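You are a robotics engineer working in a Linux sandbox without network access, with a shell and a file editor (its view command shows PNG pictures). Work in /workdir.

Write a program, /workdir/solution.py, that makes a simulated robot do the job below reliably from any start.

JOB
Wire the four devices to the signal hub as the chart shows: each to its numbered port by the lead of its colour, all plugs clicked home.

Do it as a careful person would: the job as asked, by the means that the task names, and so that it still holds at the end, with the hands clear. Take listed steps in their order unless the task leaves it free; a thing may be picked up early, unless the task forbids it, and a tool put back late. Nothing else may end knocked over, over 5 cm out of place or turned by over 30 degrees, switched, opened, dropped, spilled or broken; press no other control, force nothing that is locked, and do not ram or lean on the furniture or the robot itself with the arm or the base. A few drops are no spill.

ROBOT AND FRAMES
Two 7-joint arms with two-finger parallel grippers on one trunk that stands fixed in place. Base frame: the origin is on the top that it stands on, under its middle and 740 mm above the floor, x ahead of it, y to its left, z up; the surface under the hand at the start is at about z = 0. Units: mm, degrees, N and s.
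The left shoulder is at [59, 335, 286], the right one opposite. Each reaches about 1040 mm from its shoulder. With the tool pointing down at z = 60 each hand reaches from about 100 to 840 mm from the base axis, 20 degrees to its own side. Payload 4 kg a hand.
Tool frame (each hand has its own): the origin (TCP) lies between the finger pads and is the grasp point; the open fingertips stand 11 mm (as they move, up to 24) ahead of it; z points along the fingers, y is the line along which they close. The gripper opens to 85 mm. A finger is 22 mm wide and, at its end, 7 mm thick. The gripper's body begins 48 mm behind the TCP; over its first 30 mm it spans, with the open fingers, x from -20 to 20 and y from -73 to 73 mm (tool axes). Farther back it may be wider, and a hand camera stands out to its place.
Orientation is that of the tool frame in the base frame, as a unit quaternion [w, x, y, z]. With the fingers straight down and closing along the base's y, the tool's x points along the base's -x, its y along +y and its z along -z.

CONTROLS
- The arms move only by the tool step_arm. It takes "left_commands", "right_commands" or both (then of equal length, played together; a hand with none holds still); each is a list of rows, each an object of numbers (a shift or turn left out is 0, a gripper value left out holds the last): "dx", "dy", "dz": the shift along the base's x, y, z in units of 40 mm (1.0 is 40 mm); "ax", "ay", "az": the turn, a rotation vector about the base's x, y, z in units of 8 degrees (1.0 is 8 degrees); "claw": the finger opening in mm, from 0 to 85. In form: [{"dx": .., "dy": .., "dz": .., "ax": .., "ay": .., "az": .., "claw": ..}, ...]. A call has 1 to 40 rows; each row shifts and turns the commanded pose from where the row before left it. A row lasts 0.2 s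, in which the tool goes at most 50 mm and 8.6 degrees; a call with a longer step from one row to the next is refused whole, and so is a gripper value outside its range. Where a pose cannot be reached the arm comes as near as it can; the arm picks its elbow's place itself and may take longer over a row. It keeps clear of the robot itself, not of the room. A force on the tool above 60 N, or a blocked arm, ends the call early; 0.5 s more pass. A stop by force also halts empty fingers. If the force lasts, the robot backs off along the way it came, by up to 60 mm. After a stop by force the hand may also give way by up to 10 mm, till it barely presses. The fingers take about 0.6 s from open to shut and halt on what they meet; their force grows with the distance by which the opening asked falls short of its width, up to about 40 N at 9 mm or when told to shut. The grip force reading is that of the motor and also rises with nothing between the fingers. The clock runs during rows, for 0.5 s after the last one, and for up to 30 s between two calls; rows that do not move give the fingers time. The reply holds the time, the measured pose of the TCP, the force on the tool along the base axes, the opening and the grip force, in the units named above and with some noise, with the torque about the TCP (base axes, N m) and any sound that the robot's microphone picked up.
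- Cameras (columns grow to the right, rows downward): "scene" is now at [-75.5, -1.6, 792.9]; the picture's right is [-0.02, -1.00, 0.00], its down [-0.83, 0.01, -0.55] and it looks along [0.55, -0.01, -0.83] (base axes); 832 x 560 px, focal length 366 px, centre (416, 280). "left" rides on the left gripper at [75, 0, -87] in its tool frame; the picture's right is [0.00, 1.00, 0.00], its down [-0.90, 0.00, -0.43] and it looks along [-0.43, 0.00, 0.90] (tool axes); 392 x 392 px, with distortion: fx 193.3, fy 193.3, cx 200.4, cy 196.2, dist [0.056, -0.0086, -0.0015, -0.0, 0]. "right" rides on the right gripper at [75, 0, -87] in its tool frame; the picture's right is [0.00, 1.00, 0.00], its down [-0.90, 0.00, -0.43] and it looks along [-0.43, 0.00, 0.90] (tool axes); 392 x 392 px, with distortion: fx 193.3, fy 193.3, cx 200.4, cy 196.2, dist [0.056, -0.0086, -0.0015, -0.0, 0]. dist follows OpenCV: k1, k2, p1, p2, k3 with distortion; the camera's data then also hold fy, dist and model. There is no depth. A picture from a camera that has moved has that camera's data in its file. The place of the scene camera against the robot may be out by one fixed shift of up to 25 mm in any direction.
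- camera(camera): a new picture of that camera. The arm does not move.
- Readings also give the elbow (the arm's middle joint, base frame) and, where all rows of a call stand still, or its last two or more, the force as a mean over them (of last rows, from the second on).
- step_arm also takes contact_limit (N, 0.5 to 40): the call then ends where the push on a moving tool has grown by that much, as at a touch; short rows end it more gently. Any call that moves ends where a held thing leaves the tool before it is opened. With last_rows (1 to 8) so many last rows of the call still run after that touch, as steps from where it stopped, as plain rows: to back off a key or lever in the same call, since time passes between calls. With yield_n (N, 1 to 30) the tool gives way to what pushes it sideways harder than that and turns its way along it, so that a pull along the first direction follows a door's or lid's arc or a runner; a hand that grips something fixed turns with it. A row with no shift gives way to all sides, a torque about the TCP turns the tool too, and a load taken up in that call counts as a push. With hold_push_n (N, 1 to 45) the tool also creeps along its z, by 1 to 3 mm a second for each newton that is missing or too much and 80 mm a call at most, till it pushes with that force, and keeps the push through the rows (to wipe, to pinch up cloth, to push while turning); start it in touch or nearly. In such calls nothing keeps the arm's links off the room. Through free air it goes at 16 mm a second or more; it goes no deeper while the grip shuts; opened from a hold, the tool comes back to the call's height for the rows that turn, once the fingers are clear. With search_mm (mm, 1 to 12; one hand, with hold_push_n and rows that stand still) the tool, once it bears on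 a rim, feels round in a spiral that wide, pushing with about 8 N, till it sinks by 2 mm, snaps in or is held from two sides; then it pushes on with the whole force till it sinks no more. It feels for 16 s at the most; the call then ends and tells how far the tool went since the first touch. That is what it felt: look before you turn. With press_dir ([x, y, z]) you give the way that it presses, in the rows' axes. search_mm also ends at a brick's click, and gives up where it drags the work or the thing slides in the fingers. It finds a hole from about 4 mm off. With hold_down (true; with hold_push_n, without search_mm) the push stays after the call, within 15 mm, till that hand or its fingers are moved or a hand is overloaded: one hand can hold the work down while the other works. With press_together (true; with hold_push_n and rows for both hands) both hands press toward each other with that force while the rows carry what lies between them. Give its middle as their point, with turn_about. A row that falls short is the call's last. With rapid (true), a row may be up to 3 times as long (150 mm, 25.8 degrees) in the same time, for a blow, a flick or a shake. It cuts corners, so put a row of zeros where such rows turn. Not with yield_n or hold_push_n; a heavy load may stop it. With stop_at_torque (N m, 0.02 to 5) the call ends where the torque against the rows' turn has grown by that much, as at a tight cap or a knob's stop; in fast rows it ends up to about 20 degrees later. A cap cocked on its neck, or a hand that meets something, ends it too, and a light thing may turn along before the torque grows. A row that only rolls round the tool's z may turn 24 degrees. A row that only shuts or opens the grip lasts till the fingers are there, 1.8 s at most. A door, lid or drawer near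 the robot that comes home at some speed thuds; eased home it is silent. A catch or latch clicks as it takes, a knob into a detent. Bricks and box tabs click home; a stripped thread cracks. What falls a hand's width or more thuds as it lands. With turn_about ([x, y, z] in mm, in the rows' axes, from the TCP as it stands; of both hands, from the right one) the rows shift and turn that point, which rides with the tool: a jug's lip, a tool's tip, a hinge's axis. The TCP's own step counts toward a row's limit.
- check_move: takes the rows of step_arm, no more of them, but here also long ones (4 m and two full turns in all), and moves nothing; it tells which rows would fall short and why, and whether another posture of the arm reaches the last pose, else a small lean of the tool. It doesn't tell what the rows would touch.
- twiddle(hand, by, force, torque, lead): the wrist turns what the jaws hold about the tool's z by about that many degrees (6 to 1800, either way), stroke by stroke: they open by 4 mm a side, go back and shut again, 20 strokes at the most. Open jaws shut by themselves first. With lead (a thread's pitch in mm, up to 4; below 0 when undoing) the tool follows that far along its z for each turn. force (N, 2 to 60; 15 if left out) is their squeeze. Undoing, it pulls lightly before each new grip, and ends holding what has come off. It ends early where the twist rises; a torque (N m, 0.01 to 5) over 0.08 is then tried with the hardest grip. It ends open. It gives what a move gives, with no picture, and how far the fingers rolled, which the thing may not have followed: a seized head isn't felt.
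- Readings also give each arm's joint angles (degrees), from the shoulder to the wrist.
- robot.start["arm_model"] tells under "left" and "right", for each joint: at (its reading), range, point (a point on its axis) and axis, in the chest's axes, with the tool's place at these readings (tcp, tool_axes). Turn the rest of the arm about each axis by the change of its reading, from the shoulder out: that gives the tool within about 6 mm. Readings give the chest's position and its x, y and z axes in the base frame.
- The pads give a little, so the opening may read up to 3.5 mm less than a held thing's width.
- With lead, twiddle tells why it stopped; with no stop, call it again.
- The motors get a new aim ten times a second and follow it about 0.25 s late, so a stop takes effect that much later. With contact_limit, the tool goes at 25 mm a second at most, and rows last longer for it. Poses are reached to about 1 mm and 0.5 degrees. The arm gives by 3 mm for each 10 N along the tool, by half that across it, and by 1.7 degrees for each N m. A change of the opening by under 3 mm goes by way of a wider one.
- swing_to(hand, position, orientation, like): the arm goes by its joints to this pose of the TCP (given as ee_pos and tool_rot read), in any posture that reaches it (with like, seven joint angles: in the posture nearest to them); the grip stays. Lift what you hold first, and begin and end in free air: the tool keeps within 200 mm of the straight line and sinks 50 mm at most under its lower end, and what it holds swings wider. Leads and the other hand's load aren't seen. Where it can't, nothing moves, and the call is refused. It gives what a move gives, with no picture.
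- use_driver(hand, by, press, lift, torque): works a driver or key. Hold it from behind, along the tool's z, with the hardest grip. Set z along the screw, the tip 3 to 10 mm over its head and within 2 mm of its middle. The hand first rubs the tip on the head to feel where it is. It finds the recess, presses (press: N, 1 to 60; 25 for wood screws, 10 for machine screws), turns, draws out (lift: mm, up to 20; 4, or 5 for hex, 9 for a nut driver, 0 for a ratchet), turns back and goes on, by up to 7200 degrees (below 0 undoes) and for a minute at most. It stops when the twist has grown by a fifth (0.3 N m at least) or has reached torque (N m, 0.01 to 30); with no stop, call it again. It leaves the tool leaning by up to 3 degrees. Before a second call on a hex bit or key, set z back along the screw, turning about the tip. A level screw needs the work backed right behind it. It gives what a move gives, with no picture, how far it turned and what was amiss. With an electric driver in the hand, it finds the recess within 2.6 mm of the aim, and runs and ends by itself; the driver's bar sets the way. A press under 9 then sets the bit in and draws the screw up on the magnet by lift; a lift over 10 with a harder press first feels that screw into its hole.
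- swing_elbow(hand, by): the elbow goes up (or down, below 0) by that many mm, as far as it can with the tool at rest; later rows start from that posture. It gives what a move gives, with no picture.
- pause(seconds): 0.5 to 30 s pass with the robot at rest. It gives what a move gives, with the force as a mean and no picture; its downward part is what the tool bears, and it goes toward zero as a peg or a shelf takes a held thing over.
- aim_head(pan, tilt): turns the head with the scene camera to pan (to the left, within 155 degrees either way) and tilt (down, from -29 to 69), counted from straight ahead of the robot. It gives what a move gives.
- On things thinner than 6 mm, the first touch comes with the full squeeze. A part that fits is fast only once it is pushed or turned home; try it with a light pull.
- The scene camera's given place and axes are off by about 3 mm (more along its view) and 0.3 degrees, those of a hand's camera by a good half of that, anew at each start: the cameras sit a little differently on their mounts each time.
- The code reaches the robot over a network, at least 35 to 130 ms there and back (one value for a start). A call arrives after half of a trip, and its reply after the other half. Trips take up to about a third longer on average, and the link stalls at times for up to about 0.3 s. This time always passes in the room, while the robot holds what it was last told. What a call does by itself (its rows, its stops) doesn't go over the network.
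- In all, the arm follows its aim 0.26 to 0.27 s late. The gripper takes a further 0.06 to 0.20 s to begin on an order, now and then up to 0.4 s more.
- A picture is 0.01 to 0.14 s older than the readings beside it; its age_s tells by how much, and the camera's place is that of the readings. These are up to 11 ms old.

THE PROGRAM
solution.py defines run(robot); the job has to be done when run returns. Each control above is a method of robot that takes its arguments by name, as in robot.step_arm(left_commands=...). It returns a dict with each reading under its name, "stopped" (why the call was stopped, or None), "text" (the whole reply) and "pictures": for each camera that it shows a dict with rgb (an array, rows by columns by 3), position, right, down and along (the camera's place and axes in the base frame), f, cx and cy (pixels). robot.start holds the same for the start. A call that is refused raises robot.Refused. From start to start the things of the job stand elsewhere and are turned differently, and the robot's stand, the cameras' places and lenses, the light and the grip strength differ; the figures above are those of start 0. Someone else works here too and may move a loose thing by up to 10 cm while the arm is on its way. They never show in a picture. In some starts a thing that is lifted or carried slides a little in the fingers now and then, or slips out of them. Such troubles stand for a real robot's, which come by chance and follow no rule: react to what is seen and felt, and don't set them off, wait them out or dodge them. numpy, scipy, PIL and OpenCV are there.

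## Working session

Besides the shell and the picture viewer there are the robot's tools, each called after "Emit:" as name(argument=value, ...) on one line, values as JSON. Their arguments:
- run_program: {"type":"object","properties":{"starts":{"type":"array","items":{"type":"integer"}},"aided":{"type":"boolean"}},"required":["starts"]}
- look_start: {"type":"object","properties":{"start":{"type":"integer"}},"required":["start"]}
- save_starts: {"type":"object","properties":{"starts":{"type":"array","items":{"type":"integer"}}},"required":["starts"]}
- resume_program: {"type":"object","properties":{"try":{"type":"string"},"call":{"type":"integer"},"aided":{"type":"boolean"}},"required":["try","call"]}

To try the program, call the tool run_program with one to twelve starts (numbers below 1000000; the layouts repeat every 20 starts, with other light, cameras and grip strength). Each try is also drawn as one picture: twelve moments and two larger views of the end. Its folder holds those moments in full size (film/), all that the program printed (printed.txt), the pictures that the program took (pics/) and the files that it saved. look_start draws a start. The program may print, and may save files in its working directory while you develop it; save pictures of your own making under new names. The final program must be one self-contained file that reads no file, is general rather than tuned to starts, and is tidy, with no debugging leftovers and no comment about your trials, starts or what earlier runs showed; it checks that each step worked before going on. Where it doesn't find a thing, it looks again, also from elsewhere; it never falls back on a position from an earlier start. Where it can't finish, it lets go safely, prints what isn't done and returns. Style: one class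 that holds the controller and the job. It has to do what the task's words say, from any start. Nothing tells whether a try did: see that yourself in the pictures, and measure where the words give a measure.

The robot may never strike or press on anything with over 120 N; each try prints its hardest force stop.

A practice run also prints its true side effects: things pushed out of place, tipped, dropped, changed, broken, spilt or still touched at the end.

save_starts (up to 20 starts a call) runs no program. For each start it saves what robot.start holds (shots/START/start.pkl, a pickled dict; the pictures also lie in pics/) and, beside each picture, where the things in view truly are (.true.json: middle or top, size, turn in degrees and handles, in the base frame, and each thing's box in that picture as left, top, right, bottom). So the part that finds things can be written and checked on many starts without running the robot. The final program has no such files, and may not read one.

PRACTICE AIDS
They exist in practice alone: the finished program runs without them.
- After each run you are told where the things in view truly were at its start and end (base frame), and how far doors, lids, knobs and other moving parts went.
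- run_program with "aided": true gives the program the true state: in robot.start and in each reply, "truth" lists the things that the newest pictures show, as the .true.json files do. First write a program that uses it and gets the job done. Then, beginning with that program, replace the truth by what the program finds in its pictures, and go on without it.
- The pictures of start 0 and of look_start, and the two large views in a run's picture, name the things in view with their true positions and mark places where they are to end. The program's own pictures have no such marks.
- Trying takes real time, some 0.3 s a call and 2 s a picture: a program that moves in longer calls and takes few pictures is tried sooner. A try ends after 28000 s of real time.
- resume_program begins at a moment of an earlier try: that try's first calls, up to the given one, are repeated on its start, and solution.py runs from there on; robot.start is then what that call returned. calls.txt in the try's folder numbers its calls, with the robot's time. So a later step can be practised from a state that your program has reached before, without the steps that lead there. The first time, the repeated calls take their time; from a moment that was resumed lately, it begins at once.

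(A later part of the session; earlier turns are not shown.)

```bash
cd /workdir && cat dev/p2_survey.py
```

```text
    # ------------------------------------------------------------------ pictures

    def corrected(self, pic, mount):
        """A hand camera's picture with its place and axes put right by mount (shift and turn)."""
        given = pic.get("given", pic)
        axes = np.column_stack([given["right"], given["down"], given["along"]])
        right, down, along = (axes @ Rotation.from_rotvec(mount[3:], degrees=True).as_matrix()).T
        return dict(given, given=given, position=given["position"] + axes @ mount[:3],
                    right=right, down=down, along=along)

    def picture(self):
        pic = self.robot.camera(camera=self.hand)["pictures"][self.hand]
        return self.corrected(dict(pic, hand=self.hand), self.mount[self.hand])

    @staticmethod
    def view_pose(target, yaw, lean, distance, ahead=8.0):
        """The pose from which the camera sees target, so many degrees clear of the picture's middle."""
        slope = np.radians(90 - lean - CAMERA_TILT + ahead)
        camera = target + distance * (np.cos(slope) * heading(yaw) + np.sin(slope) * UP)
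        pose = Pose(camera, yaw, lean)
        return pose._replace(p=camera - tool_axes(pose) @ CAMERA_IN_TOOL)

    def look_from(self, poses, hands=None):
        """A picture from the first of the poses that a hand gets to, or None."""
        for pose in poses:
            hand, room = self.choose_hand([pose]) if hands is None else (hands, self.room(hands, [pose]))
            if room > 3 and self.go(hand, pose, claw=85):
                return self.picture()
        return None

    # ------------------------------------------------------------------ the row of fixtures

    def spot_row(self):
        """Set the bench frame roughly, from the yellow scanner and the red cart in the head's view."""
        for pan, tilt in ((0, 55), (20, 60), (-20, 60), (0, 45)):
            self.state = self.robot.aim_head(pan=pan, tilt=tilt)
            pic = self.robot.camera(camera="scene")["pictures"]["scene"]
            grid = plane_grid(np.array([450.0, 0, 50]), heading(90), heading(0), 1300, 850, 2.0)
            hsv = cv2.cvtColor(sample(pic, pic["rgb"], grid).astype(np.float32) / 255, cv2.COLOR_RGB2HSV)
            blobs = []
            for hue, saturation in ((38, 0.55), (355, 0.42)):
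                mask = (abs(wrap(hsv[..., 0] - hue)) < 15) & (hsv[..., 1] > saturation) & (hsv[..., 2] > 0.12)
                mask = cv2.morphologyEx(mask.astype(np.uint8), cv2.MORPH_OPEN, disc(2))
                labels, count = ndimage.label(cv2.morphologyEx(mask, cv2.MORPH_CLOSE, disc(3)))
                parts = [grid[labels == k] for k in range(1, count + 1)]
                blobs.append([(len(part), part.mean(0)) for part in parts if len(part) > 300])
            pairs = [(a * b, p, q) for (a, p), (b, q) in itertools.product(*blobs)
                     if 400 < np.linalg.norm(p - q) < 540]
            if pairs:
                _, scanner, cart = max(pairs, key=lambda pair: pair[0])
                self.yaw = bearing(cart - scanner) - 90
                self.origin = (scanner + 0.37 * (cart - scanner)) * [1, 1, 0] + 45 * heading(self.yaw)
                return
        raise Unfinished("the devices were not found")

    def rings(self, pic, centre, width, height):
        """Socket rings in a patch of the fixtures' front: (roundness, pixel), the roundest first."""
        step = 0.5
        grid = plane_grid(centre, heading(self.yaw + 90), -UP, width + 32, height + 32, step)
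        patch = np.sqrt(sample(pic, pic["rgb"].astype(np.float32), grid))
        radius = np.hypot(*np.mgrid[-32:33, -32:33]) * step
        rims = [np.maximum(0, 1 - abs(radius - r)).astype(np.float32) for r in range(3, 16)]
        means = np.array([cv2.filter2D(patch, -1, rim / rim.sum()) for rim in rims])
        round_part = (np.diff(means, axis=0) ** 2).sum((0, 3))
        edges = sum((np.gradient(patch, step, axis=a) ** 2).sum(2) for a in (0, 1))
        score = round_part / (cv2.filter2D(edges, -1, sum(rim / rim.sum() for rim in rims)) + 2.0)
        inside = cv2.erode(sample(pic, np.ones(pic["rgb"].shape[:2], np.uint8), grid), disc(28),
                           borderValue=0)
        found = []
        for row, column in np.argwhere((score == cv2.dilate(score, disc(30))) & (inside > 0) & (score > 0.1)):
            near = np.s_[row - 3:row + 4, column - 3:column + 4]
            weight = np.maximum(round_part[near] - 0.8 * round_part[row, column], 0)
            point = (grid[near] * weight[..., None]).sum((0, 1)) / weight.sum()
            found.append((float(score[row, column]), project(pic, point)))
        return sorted(found, key=lambda ring: -ring[0])

    def fit_hub(self, pic):
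        """Set the bench frame by four rings in a row at the ports' pitch. True if they were there."""
        pixels = [pixel for _, pixel in self.rings(pic, self.bench(0, 0, SOCKET_Z), 330, 130)[:8]]
        points = sorted((at_height(pic, pixel, SOCKET_Z) for pixel in pixels), key=lambda p: self.local(p)[1])
        for four in map(np.array, itertools.combinations(points, 4)):
            along = unit(four[3] - four[0])
            ideal = four.mean(0) + np.outer(np.arange(4) - 1.5, along) * PORT_PITCH
            if abs(four - ideal).max() < 3.5 and abs(wrap(bearing(along) - 90 - self.yaw)) < 15:
                self.origin, self.yaw = four.mean(0) * [1, 1, 0], bearing(along) - 90
                return True
        return False

    def find_hub(self):
        for u, turn, distance in ((0, 0, 270), (-40, 20, 250), (40, -20, 250), (0, 0, 330)):
            pic = self.look_from([self.view_pose(self.bench(0, u, SOCKET_Z), self.yaw + turn, lean, distance)
                                  for lean in (25, 15)])
            if pic is not None and self.fit_hub(pic):
                return
        raise Unfinished("the hub's ports were not found")

    def ring_pixel(self, pic, socket, slack=10.0):
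        """The pixel of the ring that is expected at socket, or None if the picture doesn't show it well."""
        pixel = project(pic, socket)
        facing = unit(pic["position"] - socket) @ heading(self.yaw)
        if not (facing > 0.38 and 15 < pixel[0] < 377 and 15 < pixel[1] < 216):
            return None
        found = self.rings(pic, socket, 2 * slack, 2 * slack)
        return found[0][1] if found and found[0][0] > 0.4 else None

    def adjust(self, pics):
        """Fit the sockets' places and the hand cameras' mounts to the rings in the pictures."""
        sightings = [(pic, k, self.ring_pixel(self.corrected(pic, self.mount[pic["hand"]]), socket))
                     for pic in pics for k, socket in enumerate(self.sockets)]
        sightings = [sighting for sighting in sightings if sighting[2] is not None]
        spread = np.array([2.0, 2.0, 4.0, 0.25, 0.25, 0.25])

        def misfit(values):
            mounts, sockets = dict(zip(HANDS, values[:12].reshape(2, 6))), values[12:].reshape(-1, 3)
            fixed = {id(pic): self.corrected(pic, mounts[pic["hand"]]) for pic in pics}
            errors = [(project(fixed[id(pic)], sockets[k]) - pixel) / 0.25 for pic, k, pixel in sightings]
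            return np.concatenate(errors + [mount / spread for mount in mounts.values()]
                                  + [(sockets[:, 2] - SOCKET_Z) / 1.0])

        first = np.concatenate([*(self.mount[hand] for hand in HANDS), *self.sockets])
        fit = least_squares(misfit, first, loss="soft_l1", f_scale=1.5, max_nfev=30)
        self.mount = dict(zip(HANDS, fit.x[:12].reshape(2, 6)))
        self.sockets = list(fit.x[12:].reshape(-1, 3))

    def new_sockets(self, pic):
        """Add the sockets of devices that a picture shows squarely."""
        middle = self.local(pic["position"])[1]
        for roundness, pixel in self.rings(pic, self.bench(0, middle, SOCKET_Z), 330, 16):
            point = at_height(pic, pixel, SOCKET_Z)
            if (roundness > 0.45 and pixel[1] < 216 and abs(self.local(point)[0]) < 12
                    and all(np.linalg.norm(point - known) > 30 for known in self.sockets)):
                self.sockets.append(point)

    def half_width(self, pic, u, least, most):
        """Half the width of the fixture whose front has its middle at u."""
        grid = plane_grid(self.bench(0, u, 36), heading(self.yaw + 90), -UP, 2 * most + 1, 40, 1.0)
        patch = np.sqrt(sample(pic, pic["rgb"].astype(np.float32), grid))
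        edges = np.sqrt(np.linalg.norm(np.gradient(patch, axis=1), axis=2)).mean(0)
        return least + int(np.argmax((edges[most:] * edges[most::-1])[least:]))

    def survey(self):
        """Find the sockets and calibrate both hand cameras on them; return the pictures taken."""
        self.sockets = [self.bench(0, (k - 1.5) * PORT_PITCH, SOCKET_Z) for k in range(4)]
        pics = []
        for hand in sorted(HANDS, key=lambda name: name != self.hand):
            side = np.sign(SHOULDERS[hand][1])
            for u, turn, lean, distance, ahead in ((0, 0, 30, 210, 2), (70, 30, 38, 220, 8),
                                                   (150, -28, 22, 210, 2), (235, 0, 28, 190, 1)):
                poses = [self.view_pose(self.bench(0, side * u, SOCKET_Z), self.yaw + side * turn,
                                        lean + more, distance, ahead) for more in (0, -5, -10, 6)]
                pic = self.look_from(poses, hand)
                if pic is None and u > 200:
                    pic = self.look_from(poses)
                if pic is not None:
                    pics.append(pic)
                    if turn == 0:
                        self.new_sockets(pic)
        for u in (200, -200, 300, -300, 380, -380):
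            if len(self.sockets) < 8:
                pic = self.look_from([self.view_pose(self.bench(0, u, SOCKET_Z), self.yaw, lean, 220, 2)
                                      for lean in (25, 18, 12)])
                if pic is not None:
                    pics.append(pic)
                    self.new_sockets(pic)
        if len(self.sockets) != 8:
            raise Unfinished(f"{len(self.sockets)} sockets were found instead of 8")
        self.adjust(pics)
        points = np.array(self.sockets)
        along = np.linalg.svd((points - points.mean(0))[:, :2])[2][0]
        self.origin = points[:4].mean(0) * [1, 1, 0]
        self.yaw += (bearing(along) - self.yaw) % 180 - 90
        pics = [self.corrected(pic, self.mount[pic["hand"]]) for pic in pics]
        self.widths = [(0.0, self.half_width(self.squarest(pics, self.bench(0, 0, SOCKET_Z)), 0, 85, 115))]
        for socket in self.sockets[4:]:
            u = self.local(socket)[1]
            self.widths.append((u, self.half_width(self.squarest(pics, socket), u, 22, 42)))
        return pics

    def squarest(self, pics, point):
        """The picture that shows the fixtures' front at point in the most detail."""
        def detail(pic):
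            pixel, offset = project(pic, point), pic["position"] - point
            seen = 40 < pixel[0] < 352 and 30 < pixel[1] < 212
            return seen * (offset @ heading(self.yaw)) / (offset @ offset)
        return max(pics, key=detail)
```

```bash
cd /workdir && cat dev/p4_plugs.py dev/p5_plan.py
```

```text
    # ------------------------------------------------------------------ finding plugs

    def analyse(self, pic):
        """Add to a picture how much each pixel has each lead's colour, and which pixels count."""
        if "colours" in pic:
            return pic
        rgb = pic["rgb"].astype(np.float32) + 1.0
        patch = plane_grid(self.bench(130, 0, 0), heading(self.yaw + 90), heading(self.yaw), 900, 240, 6.0)
        table = sample(pic, rgb, patch).reshape(-1, 3)
        table = table[(table.min(1) > 50) & (table.min(1) > 0.6 * table.max(1))]
        white = np.median(table, 0) if len(table) > 30 else np.array([162.0, 150.0, 132.0])
        hue, saturation, value = cv2.split(cv2.cvtColor(rgb / white.astype(np.float32), cv2.COLOR_RGB2HSV))
        strength = np.clip((saturation - 0.15) / 0.33, 0, 1) * np.clip((value - 0.14) / 0.08, 0, 1)
        pic["colours"] = {name: strength * np.clip((30 - abs(wrap(hue - own))) / 8, 0, 1)
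                          for name, own in HUES.items()}
        hidden = np.zeros(hue.shape, np.uint8)
        for u, half in self.widths:
            front = [self.bench(n, u + side * (half + 1), z)
                     for n in (0.5, -30, -70) for side in (-1, 0, 1) for z in (0, 40, 84)]
            corners = project(pic, np.array(front))
            corners = corners[~np.isnan(corners[:, 0])]
            if len(corners) > 2:
                cv2.fillConvexPoly(hidden, cv2.convexHull(np.round(corners).astype(np.int32)), 1)
        pic["open"] = (hidden == 0) & (value > 0.16)
        return pic

    def fit_plug(self, pics, plug, moves, spreads):
        """Shift and turn a plug till its outline fits the pictures.

        moves gives the plug for a vector of numbers, and spreads the size that each is likely to have.
        """
        views = []
        for pic in map(self.analyse, pics):
            centre = project(pic, plug.p)
            scale = pic["f"] / max((plug.p - pic["position"]) @ pic["along"], 40.0)
            if not (0 < centre[0] < 392 and 0 < centre[1] < 392):
                continue
            low, high = np.clip(centre - 45 * scale, 0, 391).astype(int), np.clip(centre + 45 * scale, 0, 391).astype(int)
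            pixels = np.mgrid[low[0]:high[0] + 1, low[1]:high[1] + 1].reshape(2, -1).T
            near = np.min([outline_distance(pic, plug, piece, pixels) for piece in (BODY, BOOT, COLLAR)], 0)
            pixels = pixels[near < 5 * scale + 1.5]
            at = (pixels[:, 1], pixels[:, 0])
            others = np.max([image[at] for name, image in pic["colours"].items() if name != plug.colour], 0)
            views.append((pic, pixels, pic["colours"][plug.colour][at], pic["open"][at] * (1 - 0.8 * others), scale))
        if not views:
            return plug._replace(match=0.0)

        def drawn(pic, pixels, trial, bleed):
            def cover(*pieces):
                distance = np.min([outline_distance(pic, trial, piece, pixels) for piece in pieces], 0)
                return np.clip(0.5 + (bleed - distance) / 1.8, 0, 1)
            if (pic["position"] - trial.p) @ trial.axis > BODY[1][0]:
                return np.minimum(cover(BODY, BOOT, STUB), np.clip(1 + bleed / 0.9 - cover(COLLAR), 0, 1))
            return cover(BODY, BOOT, STUB)

        def misfit(values):
            trial = moves(values[:-1])
            return np.concatenate([(drawn(pic, pixels, trial, values[-1]) - seen) * weight * 2.5 / max(scale, 1.0)
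                                   for pic, pixels, seen, weight, scale in views] + [values / spreads])

        spreads = np.append(spreads, 2.0)   # the last number is how far the colour bleeds past the outline
        values = least_squares(misfit, np.zeros(len(spreads)), x_scale=spreads, max_nfev=14, xtol=1e-3,
                               jac=lambda v: self.slopes(misfit, v)).x
        plug = moves(values[:-1])
        shared = either = 0.0
        for pic, pixels, seen, weight, _ in views:
            model = drawn(pic, pixels, plug, np.clip(values[-1], -0.7, 1.0))
            shared += (np.minimum(model, seen) * weight).sum()
            either += (np.maximum(model, seen) * weight).sum() + 0.3 * (model * (1 - weight)).sum()
        return plug._replace(match=shared / max(either, 1.0))

    @staticmethod
    def slopes(function, values, step=0.15):
        here = function(values)
        return np.column_stack([(function(values + step * one) - here) / step for one in np.eye(len(values))])

    def fit_lying(self, pics, plug):
        """Fit a plug that lies on the table or on a cable."""
        yaw = bearing(plug.axis)
        base = plug.p * [1, 1, 0] + PLUG_RADIUS * UP

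        def moves(v):
            return plug._replace(p=base + v[:3], axis=pointing(yaw + v[3], v[4]))
        return self.fit_plug(pics, plug, moves, np.array([8.0, 8.0, 0.4, 25.0, 0.8]))

    def table_map(self, pic, z):
        """The table in front of the row as a grid of points, one a millimetre, with each colour's share."""
        grid = plane_grid(self.bench(150, 0, z), heading(self.yaw + 90), heading(self.yaw), 1100, 440, 1.0)
        self.analyse(pic)
        return grid, {name: sample(pic, (image * pic["open"]).astype(np.float32), grid)
                      for name, image in pic["colours"].items()}

    def loose_plugs(self, pic, colours):
        """The plugs of these colours that a picture shows lying loose, the clearest first."""
        grid, maps = self.table_map(pic, PLUG_RADIUS)
        plugs = []
        for colour in colours:
            mask = (maps[colour] > 0.5).astype(np.uint8)
            thick = cv2.morphologyEx(cv2.morphologyEx(mask, cv2.MORPH_CLOSE, disc(1)), cv2.MORPH_OPEN, disc(5))
            labels, count = ndimage.label(thick)
            for k in range(1, count + 1):
                points = grid[labels == k]
                pixel = project(pic, points.mean(0))
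                if not (90 < len(points) < 1600 and 8 < pixel[0] < 384 and 8 < pixel[1] < 384):
                    continue
                guesses = self.guess_plugs(pic, colour, points.mean(0))
                fits = [self.fit_lying([pic], self.fit_lying([pic], guess)) for guess in guesses]
                plugs.append(max(fits, key=lambda plug: plug.match))
        return sorted(plugs, key=lambda plug: -plug.match)

    def guess_plugs(self, pic, colour, middle):
        """The two likeliest ways in which a plug may lie about middle."""
        image = (pic["colours"][colour] * pic["open"]).astype(np.float32)
        yaws = np.arange(0, 360, 10)
        # Along the axis: the body, the boot and the cable have the colour; beside and ahead there is none.
        probes = np.array([(-9, 0, 1), (9, 0, 1), (-9, 5, 0.5), (-9, -5, 0.5), (9, 5, 0.5), (9, -5, 0.5),
                           (-16, 0, 1), (-20, 0, 1), (-25, 0, 0.7), (19, 0, -1), (25, 0, -1),
                           (0, 13, -0.4), (0, -13, -0.4), (-20, 9, -0.4), (-20, -9, -0.4)])
        shifts = plane_grid(np.zeros(3), heading(0), heading(90), 10, 10, 2.0).reshape(-1, 3) + [1, 1, 0]
        scores = np.array([sample(pic, image, middle + shifts[:, None] + probes[:, :1] * heading(yaw)
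                                  + probes[:, 1:2] * heading(yaw + 90)) @ probes[:, 2] for yaw in yaws])
        best = scores.max(1)
        first = best.argmax()
        second = np.where(abs(wrap(yaws - yaws[first])) > 60, best, -99).argmax()
        return [Plug(colour, middle + shifts[scores[k].argmax()], heading(yaws[k]))
                for k in (first, second) if best[k] > best[first] - 1.5]

    # ------------------------------------------------------------------ planning a pick

    @staticmethod
    def hand_shape(opening):
        """Points on the outside of a hand and its camera, in the tool frame."""
        half = opening / 2
        sections = [(FINGERTIP, 11, half + 7), (12, 11, half + 8), (0, 11, half + 10), (-12, 12, half + 13),
                    (-19, 14, half + 25), (-26, 14, half + 33), (-40, 14, half + 38), (-55, 20, 61),
                    (-70, 20, 67), (-85, 20, 56)]
        points = [(a * x, b * y, z) for z, x, y in sections for a in (-1, 0, 1) for b in (-1, -0.7, 0.7, 1)]
        points += [(radius * np.cos(a), radius * np.sin(a), z) for a in np.radians(np.arange(0, 360, 30))
                   for z, radius in ((-80, 38), (-110, 39), (-140, 42), (-170, 47), (-210, 47))]
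        points += itertools.product((58, 92), (-17, 17), (-78, -115))
        points += itertools.product((45, 75), (-45, 0, 45), (-150, -180))
        return np.array(points, float)

    def clearance(self, points, others):
        """How far the nearest of the points is from the fixtures and from these other plugs."""
        local = self.local(points)
        boxes = [((-80, -self.widths[0][1], 0), (0, self.widths[0][1], 90))]
        for u, half in self.widths[1:]:
            boxes += [((-80, u - half, 0), (0, u + half, 138)), ((-55, u - 23, 0), (-8, u + 23, 225))]
        gaps = []
        for low, high in boxes:
            outside = np.maximum(low - local, local - high)
            gaps.append((np.linalg.norm(np.maximum(outside, 0), axis=1) + np.minimum(outside.max(1), 0)).min())
        for plug in others:
            along = np.clip((points - plug.p) @ plug.axis, -12, 26)
            gaps.append(np.linalg.norm(points - plug.p - along[:, None] * plug.axis, axis=1).min() - PLUG_RADIUS)
        return min(gaps)

    def seated_plugs(self):
        return [Plug(colour, self.sockets[k] + SEATED_N * heading(self.yaw), -heading(self.yaw))
                for k, colour in self.seated.items()]

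    def grasp_pose(self, plug, lean, roll, opening, along):
        """The pose with the plug's axis as deep between the pads as the table allows, and that depth."""
        pose = Pose(plug.p + along * plug.axis, bearing(-plug.axis), lean, roll)
        axes = tool_axes(pose)
        corner = 11 * abs(axes[2, 0]) + (opening / 2 + 7) * abs(axes[2, 1])
        depth = min((pose.p[2] - 1.3 - corner) / -axes[2, 2], 9.0)
        return pose._replace(p=pose.p - (FINGERTIP - depth) * axes[:, 2]), depth

    @staticmethod
    def backed_off(pose, distance):
        return pose._replace(p=pose.p - distance * tool_axes(pose)[:, 2])

    @staticmethod
    def in_tool(plug, pose):
        axes = tool_axes(pose)
        return plug._replace(p=(plug.p - pose.p) @ axes, axis=plug.axis @ axes)

    @staticmethod
    def in_base(held, pose):
        axes = tool_axes(pose)
        return held._replace(p=pose.p + axes @ held.p, axis=axes @ held.axis)

    def socket_pose(self, held, socket, n, z=0.0):
        """The pose that has the held plug in line with a socket, its tip n in front of it and z above."""
        pose = Pose(self.sockets[socket] + n * heading(self.yaw) + z * UP, self.yaw, pitch_of(held.axis))
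        return pose._replace(p=pose.p - tool_axes(pose) @ (held.p + TIP * held.axis))

    def carry_way(self, grasp, held, socket):
        """The poses from a grasp to a place in front of the socket."""
        height = 60.0 if held.colour in self.seated.values() else LIFT
        front = self.socket_pose(held, socket, 45, height)
        drawn = self.backed_off(grasp, 35)
        out = max(self.local(front.p)[0] - self.local(drawn.p)[0], 0)
        lifted = Pose(drawn.p * [1, 1, 0] + front.p[2] * UP + out * heading(self.yaw), grasp.yaw, grasp.lean)
        return [drawn, lifted, front, self.socket_pose(held, socket, 18)]

    def cable_in_way(self, pics, plug, pose, opening):
        """The share of the fingers' landing place that other leads take up."""
        axes = tool_axes(pose)
        spot = pose.p + FINGERTIP * axes[:, 2]
        grid = plane_grid(spot * [1, 1, 0] + 3 * UP, heading(pose.yaw + 90), heading(pose.yaw), opening + 14, 24, 1.5)
        shares = [np.max([sample(pic, image.astype(np.float32), grid) for name, image in pic["colours"].items()
                          if name != plug.colour], 0) for pic in pics]
        return float(np.min(shares, 0).mean()) if shares else 0.0

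    def plan_pick(self, plug, socket, others, pics, hands=HANDS):
        """The best way to take a plug to a socket, or None."""
        others = others + self.seated_plugs()
        options = []
        for lean, roll, opening, along in itertools.product((20, 14, 27, 34, 40), (0, 7, -7, 14, -14),
                                                            (32, 25), (0, -5, 6)):
            pose, depth = self.grasp_pose(plug, lean, roll, opening, along)
            if depth < 0.5 - 3.0 * np.sin(np.radians(lean)):
                continue
            shape = self.hand_shape(opening) @ tool_axes(pose).T
            gap = self.clearance(np.vstack([shape + self.backed_off(pose, back).p for back in (0, 15, 40)]), others)
            if gap < 0:
                continue
            cost = (abs(lean - 20) / 10 + abs(roll) / 6 + (32 - opening) / 14 + abs(along) / 8
                    + max(7 - gap, 0) ** 2 / 6 + 60 * self.cable_in_way(pics, plug, pose, opening))
            options.append((cost, pose, opening))
        best = None
        for cost, pose, opening in sorted(options, key=lambda option: option[0])[:40]:
            if best and cost >= best.cost:
                break
            held = self.in_tool(plug, pose)
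            home = self.socket_pose(held, socket, -12)
            if self.clearance(self.hand_shape(30) @ tool_axes(home).T + home.p, []) < 2:
                continue
            way = [self.backed_off(pose, 70), pose, *self.carry_way(pose, held, socket), home]
            for hand in hands:
                room = self.room(hand, way)
                total = cost + max(14 - room, 0) / 4 + 0.5 * (hand != self.hand)
                if room > 0 and (best is None or total < best.cost):
                    best = Pick(total, hand, pose, opening, plug, socket)
        return best
```

```bash
cd /workdir && cat dev/p6_job.py dev/harness.py dev/t2.py dev/sheet.py
```

```text
    # ------------------------------------------------------------------ handling a plug

    def gap(self):
        return self.state[self.hand + "_finger_gap"]

    def push_back(self):
        """The force with which the row pushes the hand away."""
        return float(np.dot(self.state[self.hand + "_contact_force"], heading(self.yaw)))

    def overview(self, u, n=120.0):
        return self.look_from([self.view_pose(self.bench(n, u, 0), self.yaw + turn, lean, 290, 10)
                               for turn in (0, 25, -25) for lean in (5, -5, 15)])

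    def fit_held(self, pic, held):
        """Where the plug sits between the pads, from a picture: it may slide along them and tip."""
        pose = self.measured()
        tilt = pitch_of(held.axis)
        across = np.cross([0.0, 1.0, 0.0], held.axis)

        def moves(v):
            trial = held._replace(p=held.p * [1, 0, 1] + v[0] * held.axis + v[1] * across + [0, v[2], 0],
                                  axis=pointing(180 + v[4], tilt + v[3]))
            return self.in_base(trial, pose)
        fit = self.fit_plug([pic], self.in_base(held, pose), moves, np.array([3.0, 0.5, 1.0, 2.0, 1.0]))
        return self.in_tool(fit, pose)

    def pick_up(self, pick, others, pics):
        """Close in on a plug, looking again on the way, and grasp it. Returns the held plug or None."""
        pose = self.backed_off(pick.pose, 70)
        above = pose._replace(p=pose.p * [1, 1, 0] + 170 * UP + 0 * heading(self.yaw), roll=0.0)
        self.go(pick.hand, above, claw=pick.opening + 14)
        self.move(pose)
        pic = self.analyse(self.picture())
        plug = self.fit_lying([pic], self.fit_lying([pic], pick.plug))
        dbg('refit', plug, np.round(plug.p - pick.plug.p, 1), vs_truth(plug, self.robot.truth))
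        if plug.match < 0.65:
            return None
        pick = self.plan_pick(plug, pick.socket, others, pics + [pic], [self.hand])
        dbg('replan', pick and pick[:4])
        if pick is None:
            return None
        self.move(self.backed_off(pick.pose, 40), self.backed_off(pick.pose, 12), claw=pick.opening)
        self.move(pick.pose, contact_limit=8)
        self.grip(0)
        self.grasp = pick.pose
        return self.in_tool(plug, self.measured())

    def plug_in(self, held, socket):
        self.move(*self.carry_way(self.grasp, held, socket))
        pic = self.picture()
        seen = self.fit_held(pic, held)
        dbg('held', np.round(held.p, 1), pitch_of(held.axis), 'seen', np.round(seen.p, 1), pitch_of(seen.axis), seen.match, vs_truth(self.in_base(seen, self.measured()), self.robot.truth))
        held = held._replace(p=held.p * [1, 0, 1])
        self.move(self.socket_pose(held, socket, 5))
        self.move(self.socket_pose(held, socket, -35), contact_limit=20)
        tip = self.in_base(held, self.measured())
        dbg('tip', np.round(self.local(tip.p + TIP * tip.axis) - self.local(self.sockets[socket]), 1))
        ok = 'heard' in self.state
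        now = self.measured()
        self.move(now._replace(p=now.p + 25 * heading(self.yaw)), contact_limit=5)
        dbg('tug', np.round(self.local(self.measured().p) - self.local(now.p), 1))
        self.grip(30)
        self.move(self.backed_off(self.aim[self.hand], 60), still=0)
        self.rise(170)
        return ok

    def wire(self, colour):
        side = np.sign(sum(self.local(self.sockets[k])[1] for k in self.wiring[colour]))
        for attempt in range(4):
            free = [k for k in self.wiring[colour] if k not in self.seated]
            if not free:
                return
            pic = self.overview(side * 130)
            plugs = [p for p in self.loose_plugs(pic, HUES) if p.match > 0.6]
            for p in plugs: dbg('  plug', p.colour, np.round(self.local(p.p)), round(wrap(bearing(p.axis) - self.yaw)), round(p.match, 2), vs_truth(p, self.robot.truth))
            own = [p for p in plugs if p.colour == colour]
            picks = []
            for plug in own:
                for socket in free:
                    if len(free) == 2 and len(own) == 2:
                        mate = own[1] if plug is own[0] else own[0]
                        toward = self.local(self.sockets[sum(free) - socket])[1] - self.local(self.sockets[socket])[1]
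                        if np.cross(plug.axis, mate.p - plug.p)[2] * toward > 0:
                            continue
                        if (socket < 4) != HUB_FIRST[colour]:
                            continue
                    picks.append(self.plan_pick(plug, socket, [p for p in plugs if p is not plug], [pic]))
            picks = [p for p in picks if p]
            if not picks:
                dbg('no pick', colour)
                return
            pick = min(picks, key=lambda p: p.cost)
            dbg('PICK', colour, pick.socket, pick[:4])
            held = self.pick_up(pick, [p for p in plugs if p is not pick.plug], [pic])
            if held is None:
                self.rise(170)
            elif self.plug_in(held, pick.socket):
                self.seated[pick.socket] = colour


import pickle, traceback, time
_dbg=open('dbg.txt','w')
def dbg(*a):
    print(*a,file=_dbg); _dbg.flush()
class Logged:
    def __init__(s, robot):
        s._r = robot; s.log = []; s.start = robot.start; s.Refused = robot.Refused; s.last = robot.start; s.truth = robot.start.get('truth'); s.n = 0; s.job=None
    def __getattr__(s, name):
        f = getattr(s._r, name)
        def call(**kw):
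            import inspect
            r = f(**kw); s.n += 1
            who = '/'.join(fr.function for fr in inspect.stack(0)[1:6] if fr.function not in ('picture','send','run','<module>','_run_code','_run_module_code','_run_module_as_main','run_path'))
            if 'truth' in r: s.truth = r['truth']
            if name == 'camera':
                d = dict(r['pictures'][kw['camera']]); d['cam'] = d['hand'] = kw['camera']; d['tag'] = who; d['truth'] = r.get('truth')
                d['read'] = {k: v for k, v in s.last.items() if k not in ('pictures', 'truth', 'text', 'arm_model')}
                j=s.job
                if j is not None: d['job']=pickle.loads(pickle.dumps({k:v for k,v in j.__dict__.items() if k in('origin','yaw','mount','sockets','seated','wiring','hand')}))
                dbg(f'  [pic {len(s.log)}] {who}')
                s.log.append(d)
            elif name != 'check_move':
                s.last = r
                h = kw.get('hand') or ('left' if 'left_commands' in kw else 'right')
                dbg(f"  t{r['time']:.0f} {name[:5]} {h[0]} {who[:40]} p{np.round(r[h+'_ee_pos']).astype(int).tolist()} q{np.round(r[h+'_joint angles']).astype(int).tolist()} ez{r[h+'_elbow'][2]:.0f} F{r[h+'_contact_force']} g{r[h+'_finger_gap']}", r.get('heard') or '', r['stopped'] or '')
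            return r
        return call
    def save(s):
        for d in s.log: d['rgb'] = cv2.imencode('.png', d['rgb'])[1]
        pickle.dump(s.log, open('log.pkl', 'wb'))
np.set_printoptions(precision=1,suppress=True,linewidth=200)
def vs_truth(pl,T):
    c=[t for t in T or [] if t['name']==pl.colour+' plug']
    if not c: return None
    t=min(c,key=lambda t:np.linalg.norm(pl.p+7.5*pl.axis-t['centre']))
    e=pl.p+7.5*pl.axis-t['centre']; s=np.cross(UP,pl.axis)
    return np.array([e@pl.axis,e@s,e[2],(bearing(pl.axis)-t['yaw'])%180-90,pitch_of(pl.axis),90-t['tilt']])
LIFT=110
HUB_FIRST=dict(red=False,green=True,blue=True,yellow=True)
def run(robot):
    r=Logged(robot); j=HubWiring(r); r.job=j
    try:
        for h in HANDS:
            j.hand=h; j.aim[h]=j.measured(h); j.rise(TRAVEL_Z); j.swing_to_park(h)
        j.hand=None
        j.spot_row(); j.find_hub()
        j.look_from([j.view_pose(j.bench(-200,0,120),j.yaw,l,340,13) for l in (30,20)])
        j.survey(); dbg(j.local(np.array(j.sockets)).T,j.widths,j.mount)
        o=4+np.argsort([j.local(s)[1] for s in j.sockets[4:]])
        j.wiring=dict(yellow=(o[1],0),blue=(o[2],1),green=(o[0],2),red=(o[3],3))
        for c in ('red','green','blue','yellow'): j.wire(c)
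        j.overview(0)
        j.park(); print(j.seated)
    finally: r.save()
import sys,pickle,cv2,numpy as np,glob
def sheet(ims,out,cols=4,scale=1.0,labels=None):
    h=max(i.shape[0] for i in ims); w=max(i.shape[1] for i in ims)
    L=[]
    for k,im in enumerate(ims):
        c=np.zeros((h,w,3),np.uint8); c[:im.shape[0],:im.shape[1]]=im
        if scale!=1: c=cv2.resize(c,None,fx=scale,fy=scale,interpolation=cv2.INTER_CUBIC if scale>1 else cv2.INTER_AREA)
        cv2.putText(c,str(k if labels is None else labels[k]),(4,16),0,0.5,(255,0,255),1); L.append(c)
    while len(L)%cols: L.append(np.zeros_like(L[0]))
    cv2.imwrite(out,np.vstack([np.hstack(L[i:i+cols]) for i in range(0,len(L),cols)])[:,:,::-1])
def load(p):
    if not p.endswith('.pkl'): p=glob.glob('/workdir/runs/'+p+'*')[0]+'/log.pkl'
    log=pickle.load(open(p,'rb'))
    for d in log:
        if d['rgb'].ndim<3: d['rgb']=cv2.imdecode(d['rgb'],cv2.IMREAD_COLOR)
    return log
if __name__=='__main__':
    log=load(sys.argv[1])
    idx=eval(sys.argv[2],{"log":log}); sc=float(sys.argv[3]); cols=int(sys.argv[4])
    sheet([log[i]['rgb'] for i in idx],'/workdir/v/s.png',cols,sc,[f"{i} {log[i].get('tag','')[:30]}" for i in idx])
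```

View /workdir/start0/pics/000_scene.png

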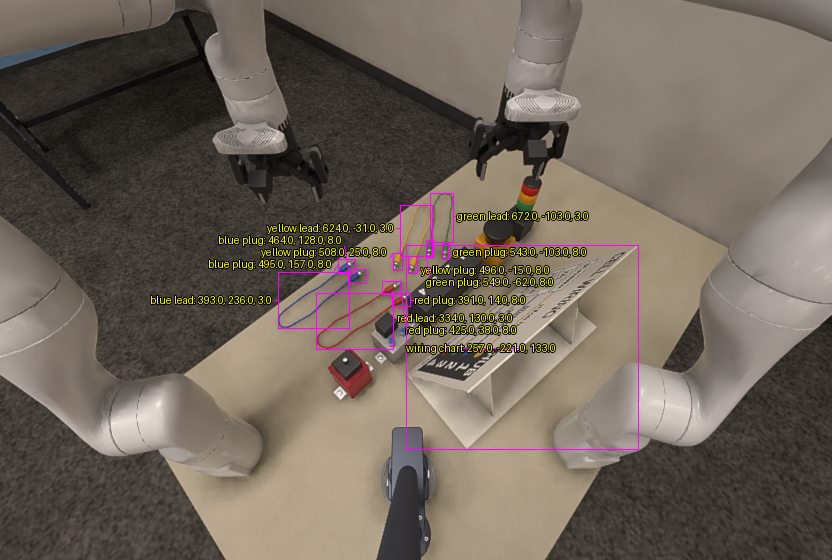

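```bash
cd /workdir && ls runs/006_start16 runs/006_start16/film | head -40; cut -c1-190 runs/006_start16/dbg.txt | head -150
```

```text
runs/006_start16:
calls.txt
dbg.txt
film
film.png
log.pkl
pics
printed.txt
solution.py

runs/006_start16/film:
00_0s.png
01_24s.png
02_40s.png
03_64s.png
04_90s.png
05_109s.png
06_137s.png
07_163s.png
08_203s.png
09_253s.png
10_297s.png
11_353s.png
  t1 step_ l move/rise p[429, 167, 400] q[-10, 18, -49, 74, 14, 94, 143] ez689 F[-0.7, 0.1, -0.1] g85.1  
  t9 swing l swing_to_park p[371, 548, 400] q[-34, 9, 2, 80, 0, 92, 1] ez702 F[-0.9, 0.2, 0.1] g85.1  
  t10 step_ r move/rise p[422, -185, 398] q[-19, 18, -58, 77, 15, 93, 143] ez686 F[0.2, -0.3, -0.3] g85.0  
  t18 swing r swing_to_park p[371, -548, 400] q[-36, 9, -1, 80, 0, 92, 0] ez700 F[0.7, -0.6, -0.3] g85.0  
  t19 aim_h r spot_row p[371, -548, 400] q[-36, 9, -1, 80, 0, 92, 0] ez700 F[0.0, 0.2, -0.1] g85.0  
  [pic 0] spot_row
  t24 step_ r move/go/look_from/find_hub p[466, 5, 197] q[21, 54, -28, 53, 6, 96, -44] ez538 F[0.0, -0.3, -0.5] g85.0  
  [pic 1] look_from/find_hub
  t27 step_ r move/go/look_from p[326, 2, 334] q[21, 36, -35, 64, -4, 103, -54] ez628 F[0.5, 0.8, -0.2] g85.0  
  [pic 2] look_from
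  t29 step_ r move/go/look_from/survey p[465, 2, 130] q[21, 61, -27, 52, 5, 94, -40] ez491 F[-1.1, -0.2, 0.1] g85.0  
  [pic 3] look_from/survey
  t32 step_ r move/go/look_from/survey p[464, -102, 148] q[0, 52, -27, 73, -8, 83, -49] ez546 F[-0.2, -0.3, 0.1] g85.0  
  [pic 4] look_from/survey
  t34 step_ r move/go/look_from/survey p[447, -127, 139] q[10, 48, -33, 79, 20, 82, -18] ez575 F[0.0, -0.1, 0.1] g85.0  
  [pic 5] look_from/survey
  t36 step_ r move/go/look_from/survey p[446, -233, 119] q[-6, 48, -28, 84, 12, 80, -24] ez570 F[1.0, 0.1, 0.2] g85.0  
  [pic 6] look_from/survey
  t38 step_ r move/rise/park/go p[447, -234, 200] q[-6, 42, -29, 78, 9, 91, -23] ez602 F[0.4, 0.2, -0.1] g85.0  
  t40 step_ r move/park/go/look_from p[445, -235, 399] q[-11, 14, -33, 76, 7, 92, -21] ez692 F[0.1, 0.0, 0.1] g85.0  
  t42 swing r swing_to_park/park/go/look_from/survey p[371, -549, 400] q[-37, 9, -2, 80, 0, 91, 0] ez701 F[-0.2, 0.1, 0.8] g85.0  
  t47 step_ l move/go/look_from/survey p[462, 3, 133] q[20, 60, -28, 54, 5, 93, -40] ez501 F[0.0, 0.8, 0.2] g85.1  
  [pic 7] look_from/survey
  t50 step_ l move/go/look_from/survey p[463, 106, 148] q[-1, 52, -27, 73, -7, 84, -49] ez545 F[-0.9, -0.7, -0.3] g85.1  
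  [pic 8] look_from/survey
  t52 step_ l move/go/look_from/survey p[447, 128, 140] q[10, 48, -34, 79, 20, 83, -17] ez573 F[-0.3, -0.4, 0.0] g85.1  
  [pic 9] look_from/survey
  t54 step_ l move/go/look_from/survey p[450, 235, 120] q[-5, 48, -27, 82, 11, 81, -23] ez568 F[0.2, 0.0, -0.9] g85.1  
  [pic 10] look_from/survey
[[   0.1   -0.     0.1   -0.1    0.3   -0.1    0.3   -0.4]
 [ -67.5  -22.5   22.5   67.5 -179.8 -299.8  294.8  180. ]
 [  45.    44.9   45.1   44.9   45.4   45.    45.    44.9]] [(0.0, 98), (np.float64(-179.82709058864822), 35), (np.float64(-299.7897567767828), 30), (np.float64(294.81333178912337), 29), (np
  t58 step_ l move/go/look_from/overview p[537, 129, 194] q[7, 40, -28, 75, 16, 74, -35] ez609 F[0.0, 0.2, 0.6] g85.1  
  [pic 11] look_from/overview/wire
  plug blue [150.  82.   8.] -91 0.94 [ 1.5 -0.6  0.1  0.9  0.2  0. ]
  plug blue [190.  88.   8.] -82 0.94 [ 0.7 -1.4  0.  -0.1  0.1  0. ]
  plug red [ 56. 158.   8.] -101 0.9 [ 0.3 -0.4  0.1 -1.9  0.1  0. ]
  plug red [ 96. 153.   8.] -98 0.9 [ 0.7 -0.6  0.  -1.1 -0.1  0. ]
  plug yellow [100. -26.   8.] 118 0.88 [-2.1  0.8 -0.   2.5 -1.   0. ]
  plug yellow [137.  -7.   8.] 117 0.88 [ 0.   0.6  0.1  1.3 -1.4  0. ]
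PICK red 6 (np.float64(1.844829133617607), 'left', Pose(p=array([461.1, 164.4,  29.9]), yaw=79.12437596665575, lean=20, roll=7), 32)
  t62 step_ l move/go/pick_up/wire p[473, 186, 170] q[-7, 28, -18, 102, -15, 52, -79] ez657 F[0.1, -1.1, 1.0] g46.7  
  t64 step_ l move/pick_up/wire p[473, 185, 95] q[-4, 39, -15, 100, -13, 50, -80] ez611 F[-0.3, 0.4, 0.3] g46.7  
  [pic 12] pick_up/wire
refit Plug(colour='red', p=array([457.3, 157.1,   8.2]), axis=array([-0.2, -1. ,  0. ]), match=np.float64(0.9298473907565936)) [0.3 0.  0. ] [ 0.2  0.1  0.4 -0.2  1.8  0. ]
replan (np.float64(2.080722609095771), 'left', Pose(p=array([461.2, 164.6,  29.9]), yaw=80.79174203814146, lean=20, roll=7), 32)
  t65 step_ l move/pick_up/wire p[462, 168, 41] q[-3, 44, -16, 104, -14, 40, -81] ez590 F[-0.7, -0.4, -0.1] g32.4  
  t67 step_ l move/pick_up/wire p[461, 164, 30] q[-2, 46, -16, 104, -14, 39, -81] ez581 F[0.1, -0.3, -0.4] g32.4  
  t68 step_ l grip/pick_up/wire p[461, 164, 30] q[-2, 46, -16, 104, -14, 39, -81] ez581 F[0.3, 0.3, 0.3] g16.1  
  t73 step_ l move/plug_in/wire p[462, 294, 64] q[-12, 47, -27, 94, 18, 62, -21] ez577 F[-0.9, 0.5, -0.7] g16.1  
  [pic 13] plug_in/wire
held [ 1.2  0.1 23.4] 18.210753614332702 seen [-1.7  0.8 24.1] 9.294450577735914 0.699327709858441 [  3.2   0.5   2.2 -18.2   8.8   2. ]
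  t74 step_ l move/plug_in/wire p[448, 296, 65] q[-13, 46, -27, 97, 18, 61, -21] ez583 F[0.2, -0.1, -0.4] g16.1  
  t76 step_ l move/plug_in/wire p[438, 295, 68] q[-13, 43, -26, 101, 18, 56, -22] ez597 F[0.3, -0.3, -0.1] g15.5  stopped in row 1 (left hand): the force on the tool changed by as much as wa
tip [-1.7  0.8 -1.5]
  t78 step_ l move/plug_in/wire p[464, 295, 68] q[-13, 45, -26, 96, 18, 60, -21] ez585 F[-0.5, 0.5, -0.6] g15.5  
tug [26.3 -0.   0.6]
  t80 step_ l grip/plug_in/wire p[464, 295, 68] q[-13, 45, -26, 96, 18, 60, -21] ez585 F[-0.2, 0.3, 0.0] g30.6  
  t81 step_ l move/plug_in/wire p[481, 296, 128] q[-13, 41, -27, 90, 15, 69, -19] ez607 F[0.9, -0.3, 0.1] g30.6  
  t82 step_ l move/rise/plug_in/wire p[481, 296, 169] q[-13, 38, -28, 87, 13, 75, -18] ez618 F[0.8, 0.7, 0.3] g30.6  
  t84 step_ l move/go/look_from/overview p[540, 129, 191] q[7, 41, -28, 74, 15, 74, -34] ez609 F[-0.3, 0.1, 0.6] g85.3  
  [pic 14] look_from/overview/wire
  plug blue [190.  88.   8.] -82 0.95 [ 0.5 -1.1  0.1  0.3  0.2  0. ]
  plug blue [150.  83.   8.] -91 0.94 [ 1.3 -0.6  0.1  0.4  0.1  0. ]
  plug red [111. 165.   8.] -131 0.92 [ 1.3 -0.5  0.   1.5  0.2  0. ]
  plug red [ 51. 291.   8.] -172 0.91 [ 1.   1.5  0.1 -1.7  0.5  0. ]
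  plug yellow [100. -27.   8.] 118 0.89 [-2.3  0.8 -0.2  2.4 -1.1  0. ]
  plug yellow [137.  -7.   8.] 118 0.88 [-0.   0.5  0.2  1.6 -1.5  0. ]
PICK red 6 (0.0, 'left', Pose(p=array([458.6, 291.5,  27.3]), yaw=8.309703989672409, lean=20, roll=0), 32)
  t87 step_ l move/go/pick_up/wire p[482, 293, 169] q[-13, 40, -26, 82, 10, 80, -23] ez609 F[1.1, -0.4, -0.1] g46.6  
  t88 step_ l move/pick_up/wire p[483, 294, 95] q[-13, 47, -26, 86, 13, 70, -24] ez578 F[0.5, 0.3, -0.7] g46.6  
  [pic 15] pick_up/wire
refit Plug(colour='red', p=array([452.1, 291.4,   8.2]), axis=array([-1. , -0.2,  0. ]), match=np.float64(0.9232846506313638)) [0.4 0.9 0.1] [ 0.4  0.7  0.4 -1.2  1.9  0. ]
replan (0.0, 'left', Pose(p=array([459. , 292.5,  27.3]), yaw=8.764054634204102, lean=20, roll=0), 32)
  t90 step_ l move/pick_up/wire p[462, 293, 38] q[-12, 50, -24, 93, 14, 61, -25] ez559 F[0.7, 0.5, 1.1] g32.4  
  t91 step_ l move/pick_up/wire p[459, 292, 28] q[-12, 51, -23, 94, 15, 59, -26] ez557 F[-0.4, -0.4, -0.5] g32.4  
  t93 step_ l grip/pick_up/wire p[459, 292, 28] q[-12, 51, -23, 94, 15, 59, -26] ez557 F[0.5, 0.9, 1.2] g15.9  
  t96 step_ l move/plug_in/wire p[459, 296, 65] q[-12, 47, -27, 94, 18, 63, -21] ez578 F[-0.6, 0.2, -0.1] g15.9  
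  [pic 16] plug_in/wire
held [ 0.5 -0.4 20.4] 18.303639773937505 seen [-2.3  0.4 20.8] 10.00759033747113 0.6080262991327839 [  3.5   1.    1.8 -43.6   8.5   2. ]
  t97 step_ l move/plug_in/wire p[447, 295, 64] q[-13, 46, -27, 97, 18, 61, -21] ez582 F[0.5, 0.4, -0.3] g15.9  
  t99 step_ l move/plug_in/wire p[427, 295, 65] q[-13, 43, -26, 102, 18, 56, -22] ez597 F[1.6, -0.5, -1.3] g15.9 snap stopped in row 1 (left hand): the force on the tool changed by as much a
tip [-13.1   0.5  -0.5]
  t100 step_ l move/plug_in/wire p[427, 295, 65] q[-13, 43, -26, 102, 18, 57, -22] ez596 F[-0.5, 0.8, -3.0] g15.9  stopped in row 1 (left hand): the force on the tool changed by as much as w
tug [ 0.2 -0.  -0.2]
  t102 step_ l grip/plug_in/wire p[427, 295, 65] q[-13, 43, -26, 103, 18, 56, -22] ez597 F[0.1, 0.3, -0.1] g30.2  
  t103 step_ l move/plug_in/wire p[444, 296, 122] q[-14, 38, -28, 97, 15, 66, -20] ez618 F[-0.1, 0.8, 0.9] g30.2  
  t104 step_ l move/rise/plug_in/wire p[445, 296, 170] q[-14, 34, -29, 93, 13, 73, -18] ez637 F[1.6, -1.3, -0.3] g30.2  
  t106 step_ l move/go/look_from/overview p[539, 126, 190] q[7, 40, -28, 75, 16, 73, -35] ez610 F[-0.1, -0.3, 0.3] g85.1  
  [pic 17] look_from/overview/wire
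  plug blue [150.  83.   8.] -91 0.94 [ 1.3 -0.6  0.1 -0.2  0.1  0. ]
  plug blue [190.  88.   8.] -82 0.94 [ 0.3 -1.1  0.1  0.1  0.1  0. ]
  plug red [112. 165.   8.] -132 0.92 [1.3 0.2 0.  0.5 0.2 0. ]
  plug yellow [100. -26.   8.] 118 0.89 [-1.6  0.7 -0.1  2.  -1.3  0. ]
  plug yellow [137.  -7.   8.] 117 0.88 [ 0.   0.5  0.2  1.3 -1.3  0. ]
  plug green [  43. -156.    8.] 55 0.83 [-0.4  0.   0.2 -0.5 -0.3  0. ]
PICK red 3 (0.0, 'left', Pose(p=array([516.9, 169.8,  27.3]), yaw=48.45361734545309, lean=20, roll=0), 32)
  t110 step_ l move/go/pick_up/wire p[534, 188, 171] q[-5, 42, -22, 78, -3, 72, -60] ez603 F[-0.7, 0.2, 0.5] g46.1  
  t111 step_ l move/pick_up/wire p[533, 187, 94] q[-4, 47, -20, 83, -2, 62, -58] ez573 F[0.5, 0.1, -0.6] g46.1  
  [pic 18] pick_up/wire
refit Plug(colour='red', p=array([513.2, 165.2,   8.6]), axis=array([-0.7, -0.7,  0. ]), match=np.float64(0.9039738045771891)) [0.9 0.7 0.5] [0.2 0.4 0.8 0.1 2.1 0. ]
replan (0.0, 'left', Pose(p=array([517.7, 170.3,  27.3]), yaw=48.07932980201832, lean=20, roll=0), 32)
  t113 step_ l move/pick_up/wire p[522, 172, 40] q[-3, 52, -21, 86, -1, 54, -59] ez548 F[0.5, -0.5, 0.5] g31.9  
  t114 step_ l move/pick_up/wire p[518, 169, 28] q[-3, 53, -20, 87, -1, 52, -59] ez542 F[-0.3, 0.8, 0.0] g31.9  
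  t116 step_ l grip/pick_up/wire p[518, 169, 28] q[-3, 53, -20, 87, -1, 52, -59] ez542 F[0.1, -0.2, -0.1] g15.7  
  t119 step_ l move/plug_in/wire p[456, 65, 65] q[13, 52, -28, 82, 14, 65, -42] ez549 F[-0.3, -0.1, -0.2] g15.7  
  [pic 19] plug_in/wire
held [ 0.8 -1.6 20.3] 17.158525504767738 seen [-2.   0.9 21.3] 8.886821200943174 0.6519765217382475 [ 3.3  0.6  2.2 11.1  7.7  3. ]
  t120 step_ l move/plug_in/wire p[445, 68, 66] q[13, 51, -28, 84, 13, 63, -42] ez554 F[0.3, 0.0, 0.2] g15.7  
  t122 step_ l move/plug_in/wire p[427, 68, 67] q[14, 48, -28, 90, 13, 59, -44] ez572 F[1.4, -0.6, -1.1] g15.7 snap stopped in row 1 (left hand): the force on the tool changed by as much as 
tip [-11.9   0.6   0.7]
  t124 step_ l move/plug_in/wire p[428, 68, 67] q[14, 48, -28, 90, 13, 59, -44] ez567 F[0.0, -0.1, 0.0] g15.7  stopped in row 1 (left hand): the force on the tool changed by as much as was a
tug [ 0.5 -0.1  0. ]
  t125 step_ l grip/plug_in/wire p[428, 68, 67] q[14, 48, -28, 90, 13, 59, -44] ez567 F[0.3, -0.4, -0.7] g30.2  
  t126 step_ l move/plug_in/wire p[442, 69, 124] q[13, 44, -28, 84, 11, 68, -42] ez589 F[0.6, -0.2, -0.1] g30.2  
  t127 step_ l move/rise/plug_in/wire p[442, 69, 171] q[13, 41, -29, 81, 9, 74, -41] ez608 F[0.1, 0.1, -0.3] g30.2  
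  t128 step_ l move/rise/park/go p[442, 69, 202] q[13, 38, -29, 78, 8, 79, -41] ez614 F[-0.1, 0.3, 0.2] g30.2  
  t130 step_ l move/park/go/look_from p[440, 68, 401] q[17, 23, -30, 63, 12, 96, -44] ez671 F[-0.6, 0.0, -0.7] g30.2  
  t133 swing l swing_to_park/park/go/look_from/overview p[371, 549, 399] q[-37, 9, -2, 80, 0, 92, 0] ez700 F[0.2, 0.6, 0.5] g30.2  
  t137 step_ r move/go/look_from/overview p[536, -129, 192] q[10, 39, -22, 75, 12, 73, -31] ez615 F[-0.4, 0.5, -0.1] g85.0  
  [pic 20] look_from/overview/wire
  plug blue [191.  87.   8.] -81 0.93 [ 1.9 -0.5  0.1  1.  -0.1  0. ]
  plug yellow [100. -25.   8.] 115 0.92 [-1.  -0.5  0.1 -0.6  0.6  0. ]
  plug yellow [138.  -7.   8.] 115 0.92 [-0.8 -0.2  0.2 -0.6  0.8  0. ]
  plug blue [151.  82.   8.] -91 0.87 [ 1.9  0.2 -0.1  0.2 -2.4  0. ]
  plug green [  44. -156.    8.] 57 0.86 [ 0.3 -0.8  0.   1.2 -0.   0. ]
  plug green [  79. -179.    8.] 58 0.85 [ 0.1 -0.4  0.   1.9  0.2  0. ]
PICK green 2 (np.float64(2.673708398538975), 'right', Pose(p=array([ 481.9, -180.4,   29.6]), yaw=-122.05486508264686, lean=14, roll=-7), 32)
  t143 step_ r move/go/pick_up/wire p[479, -197, 171] q[12, 21, 3, 111, -18, 40, -118] ez680 F[0.4, 0.2, 0.2] g46.5  
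  t144 step_ r move/pick_up/wire p[481, -197, 96] q[6, 32, -1, 110, -25, 37, -110] ez641 F[0.0, -0.5, -0.1] g46.5  
  [pic 21] pick_up/wire
refit Plug(colour='green', p=array([ 478.4, -178.2,    8. ]), axis=array([0.5, 0.8, 0. ]), match=np.float64(0.920664596309414)) [-1.   1.3  0. ] [0.6 1.  0.2 1.1 1.3 0. ]
replan (np.float64(2.7763847750509045), 'right', Pose(p=array([ 481. , -179.1,   29.6]), yaw=-122.86779246271306, lean=14, roll=-7), 32)
  t146 step_ r move/pick_up/wire p[480, -181, 41] q[6, 39, -4, 112, -28, 27, -109] ez614 F[-0.1, -0.7, -0.3] g32.5  
  t148 step_ r move/pick_up/wire p[480, -177, 28] q[6, 41, -5, 112, -28, 25, -108] ez607 F[-0.2, 0.3, -0.5] g32.1  
  t149 step_ r grip/pick_up/wire p[480, -177, 29] q[6, 41, -5, 112, -28, 25, -108] ez607 F[-0.3, 0.1, 0.2] g16.0  
  t155 step_ r move/plug_in/wire p[448, 22, 66] q[26, 53, -22, 76, 10, 64, -47] ez544 F[0.3, 0.2, -0.9] g15.6  
  [pic 22] plug_in/wire
held [ 6.6 -1.8 19.5] 12.688378551431066 seen [ 5.1  0.2 19.7] 5.055785874422329 0.7757305149885335 [ 2.5  0.5  1.2 11.7  7.6  1. ]
  t156 step_ r move/plug_in/wire p[436, 24, 65] q[27, 52, -22, 78, 10, 63, -48] ez547 F[-0.1, 0.2, -1.0] g15.6  
  t159 step_ r move/plug_in/wire p[418, 22, 67] q[28, 49, -21, 83, 10, 59, -50] ez564 F[0.8, 0.5, 0.1] g15.6 snap stopped in row 2 (right hand): the force on the tool changed by as much as w
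tip [-13.8   0.6   0.4]
  t160 step_ r move/plug_in/wire p[419, 22, 67] q[28, 49, -21, 83, 10, 59, -50] ez563 F[1.4, -0.2, 0.2] g15.6  stopped in row 1 (right hand): the force on the tool changed by as much as was 
tug [ 0.6 -0.  -0.1]
  t161 step_ r grip/plug_in/wire p[418, 22, 67] q[28, 49, -21, 83, 10, 59, -50] ez563 F[0.1, 0.0, -0.1] g30.6  
  t162 step_ r move/plug_in/wire p[430, 22, 126] q[28, 45, -22, 78, 8, 67, -48] ez583 F[-0.2, -0.1, 0.8] g30.6  
  t163 step_ r move/rise/plug_in/wire p[429, 22, 172] q[28, 42, -22, 75, 7, 74, -48] ez599 F[0.6, -0.1, 0.6] g30.6  
  t165 step_ r move/go/look_from/overview p[541, -130, 192] q[10, 39, -21, 75, 11, 73, -31] ez614 F[-0.5, 0.0, -0.8] g85.3  
  [pic 23] look_from/overview/wire
  plug blue [191.  86.   8.] -80 0.93 [ 2.2 -0.4  0.1  2.  -0.2  0. ]
```

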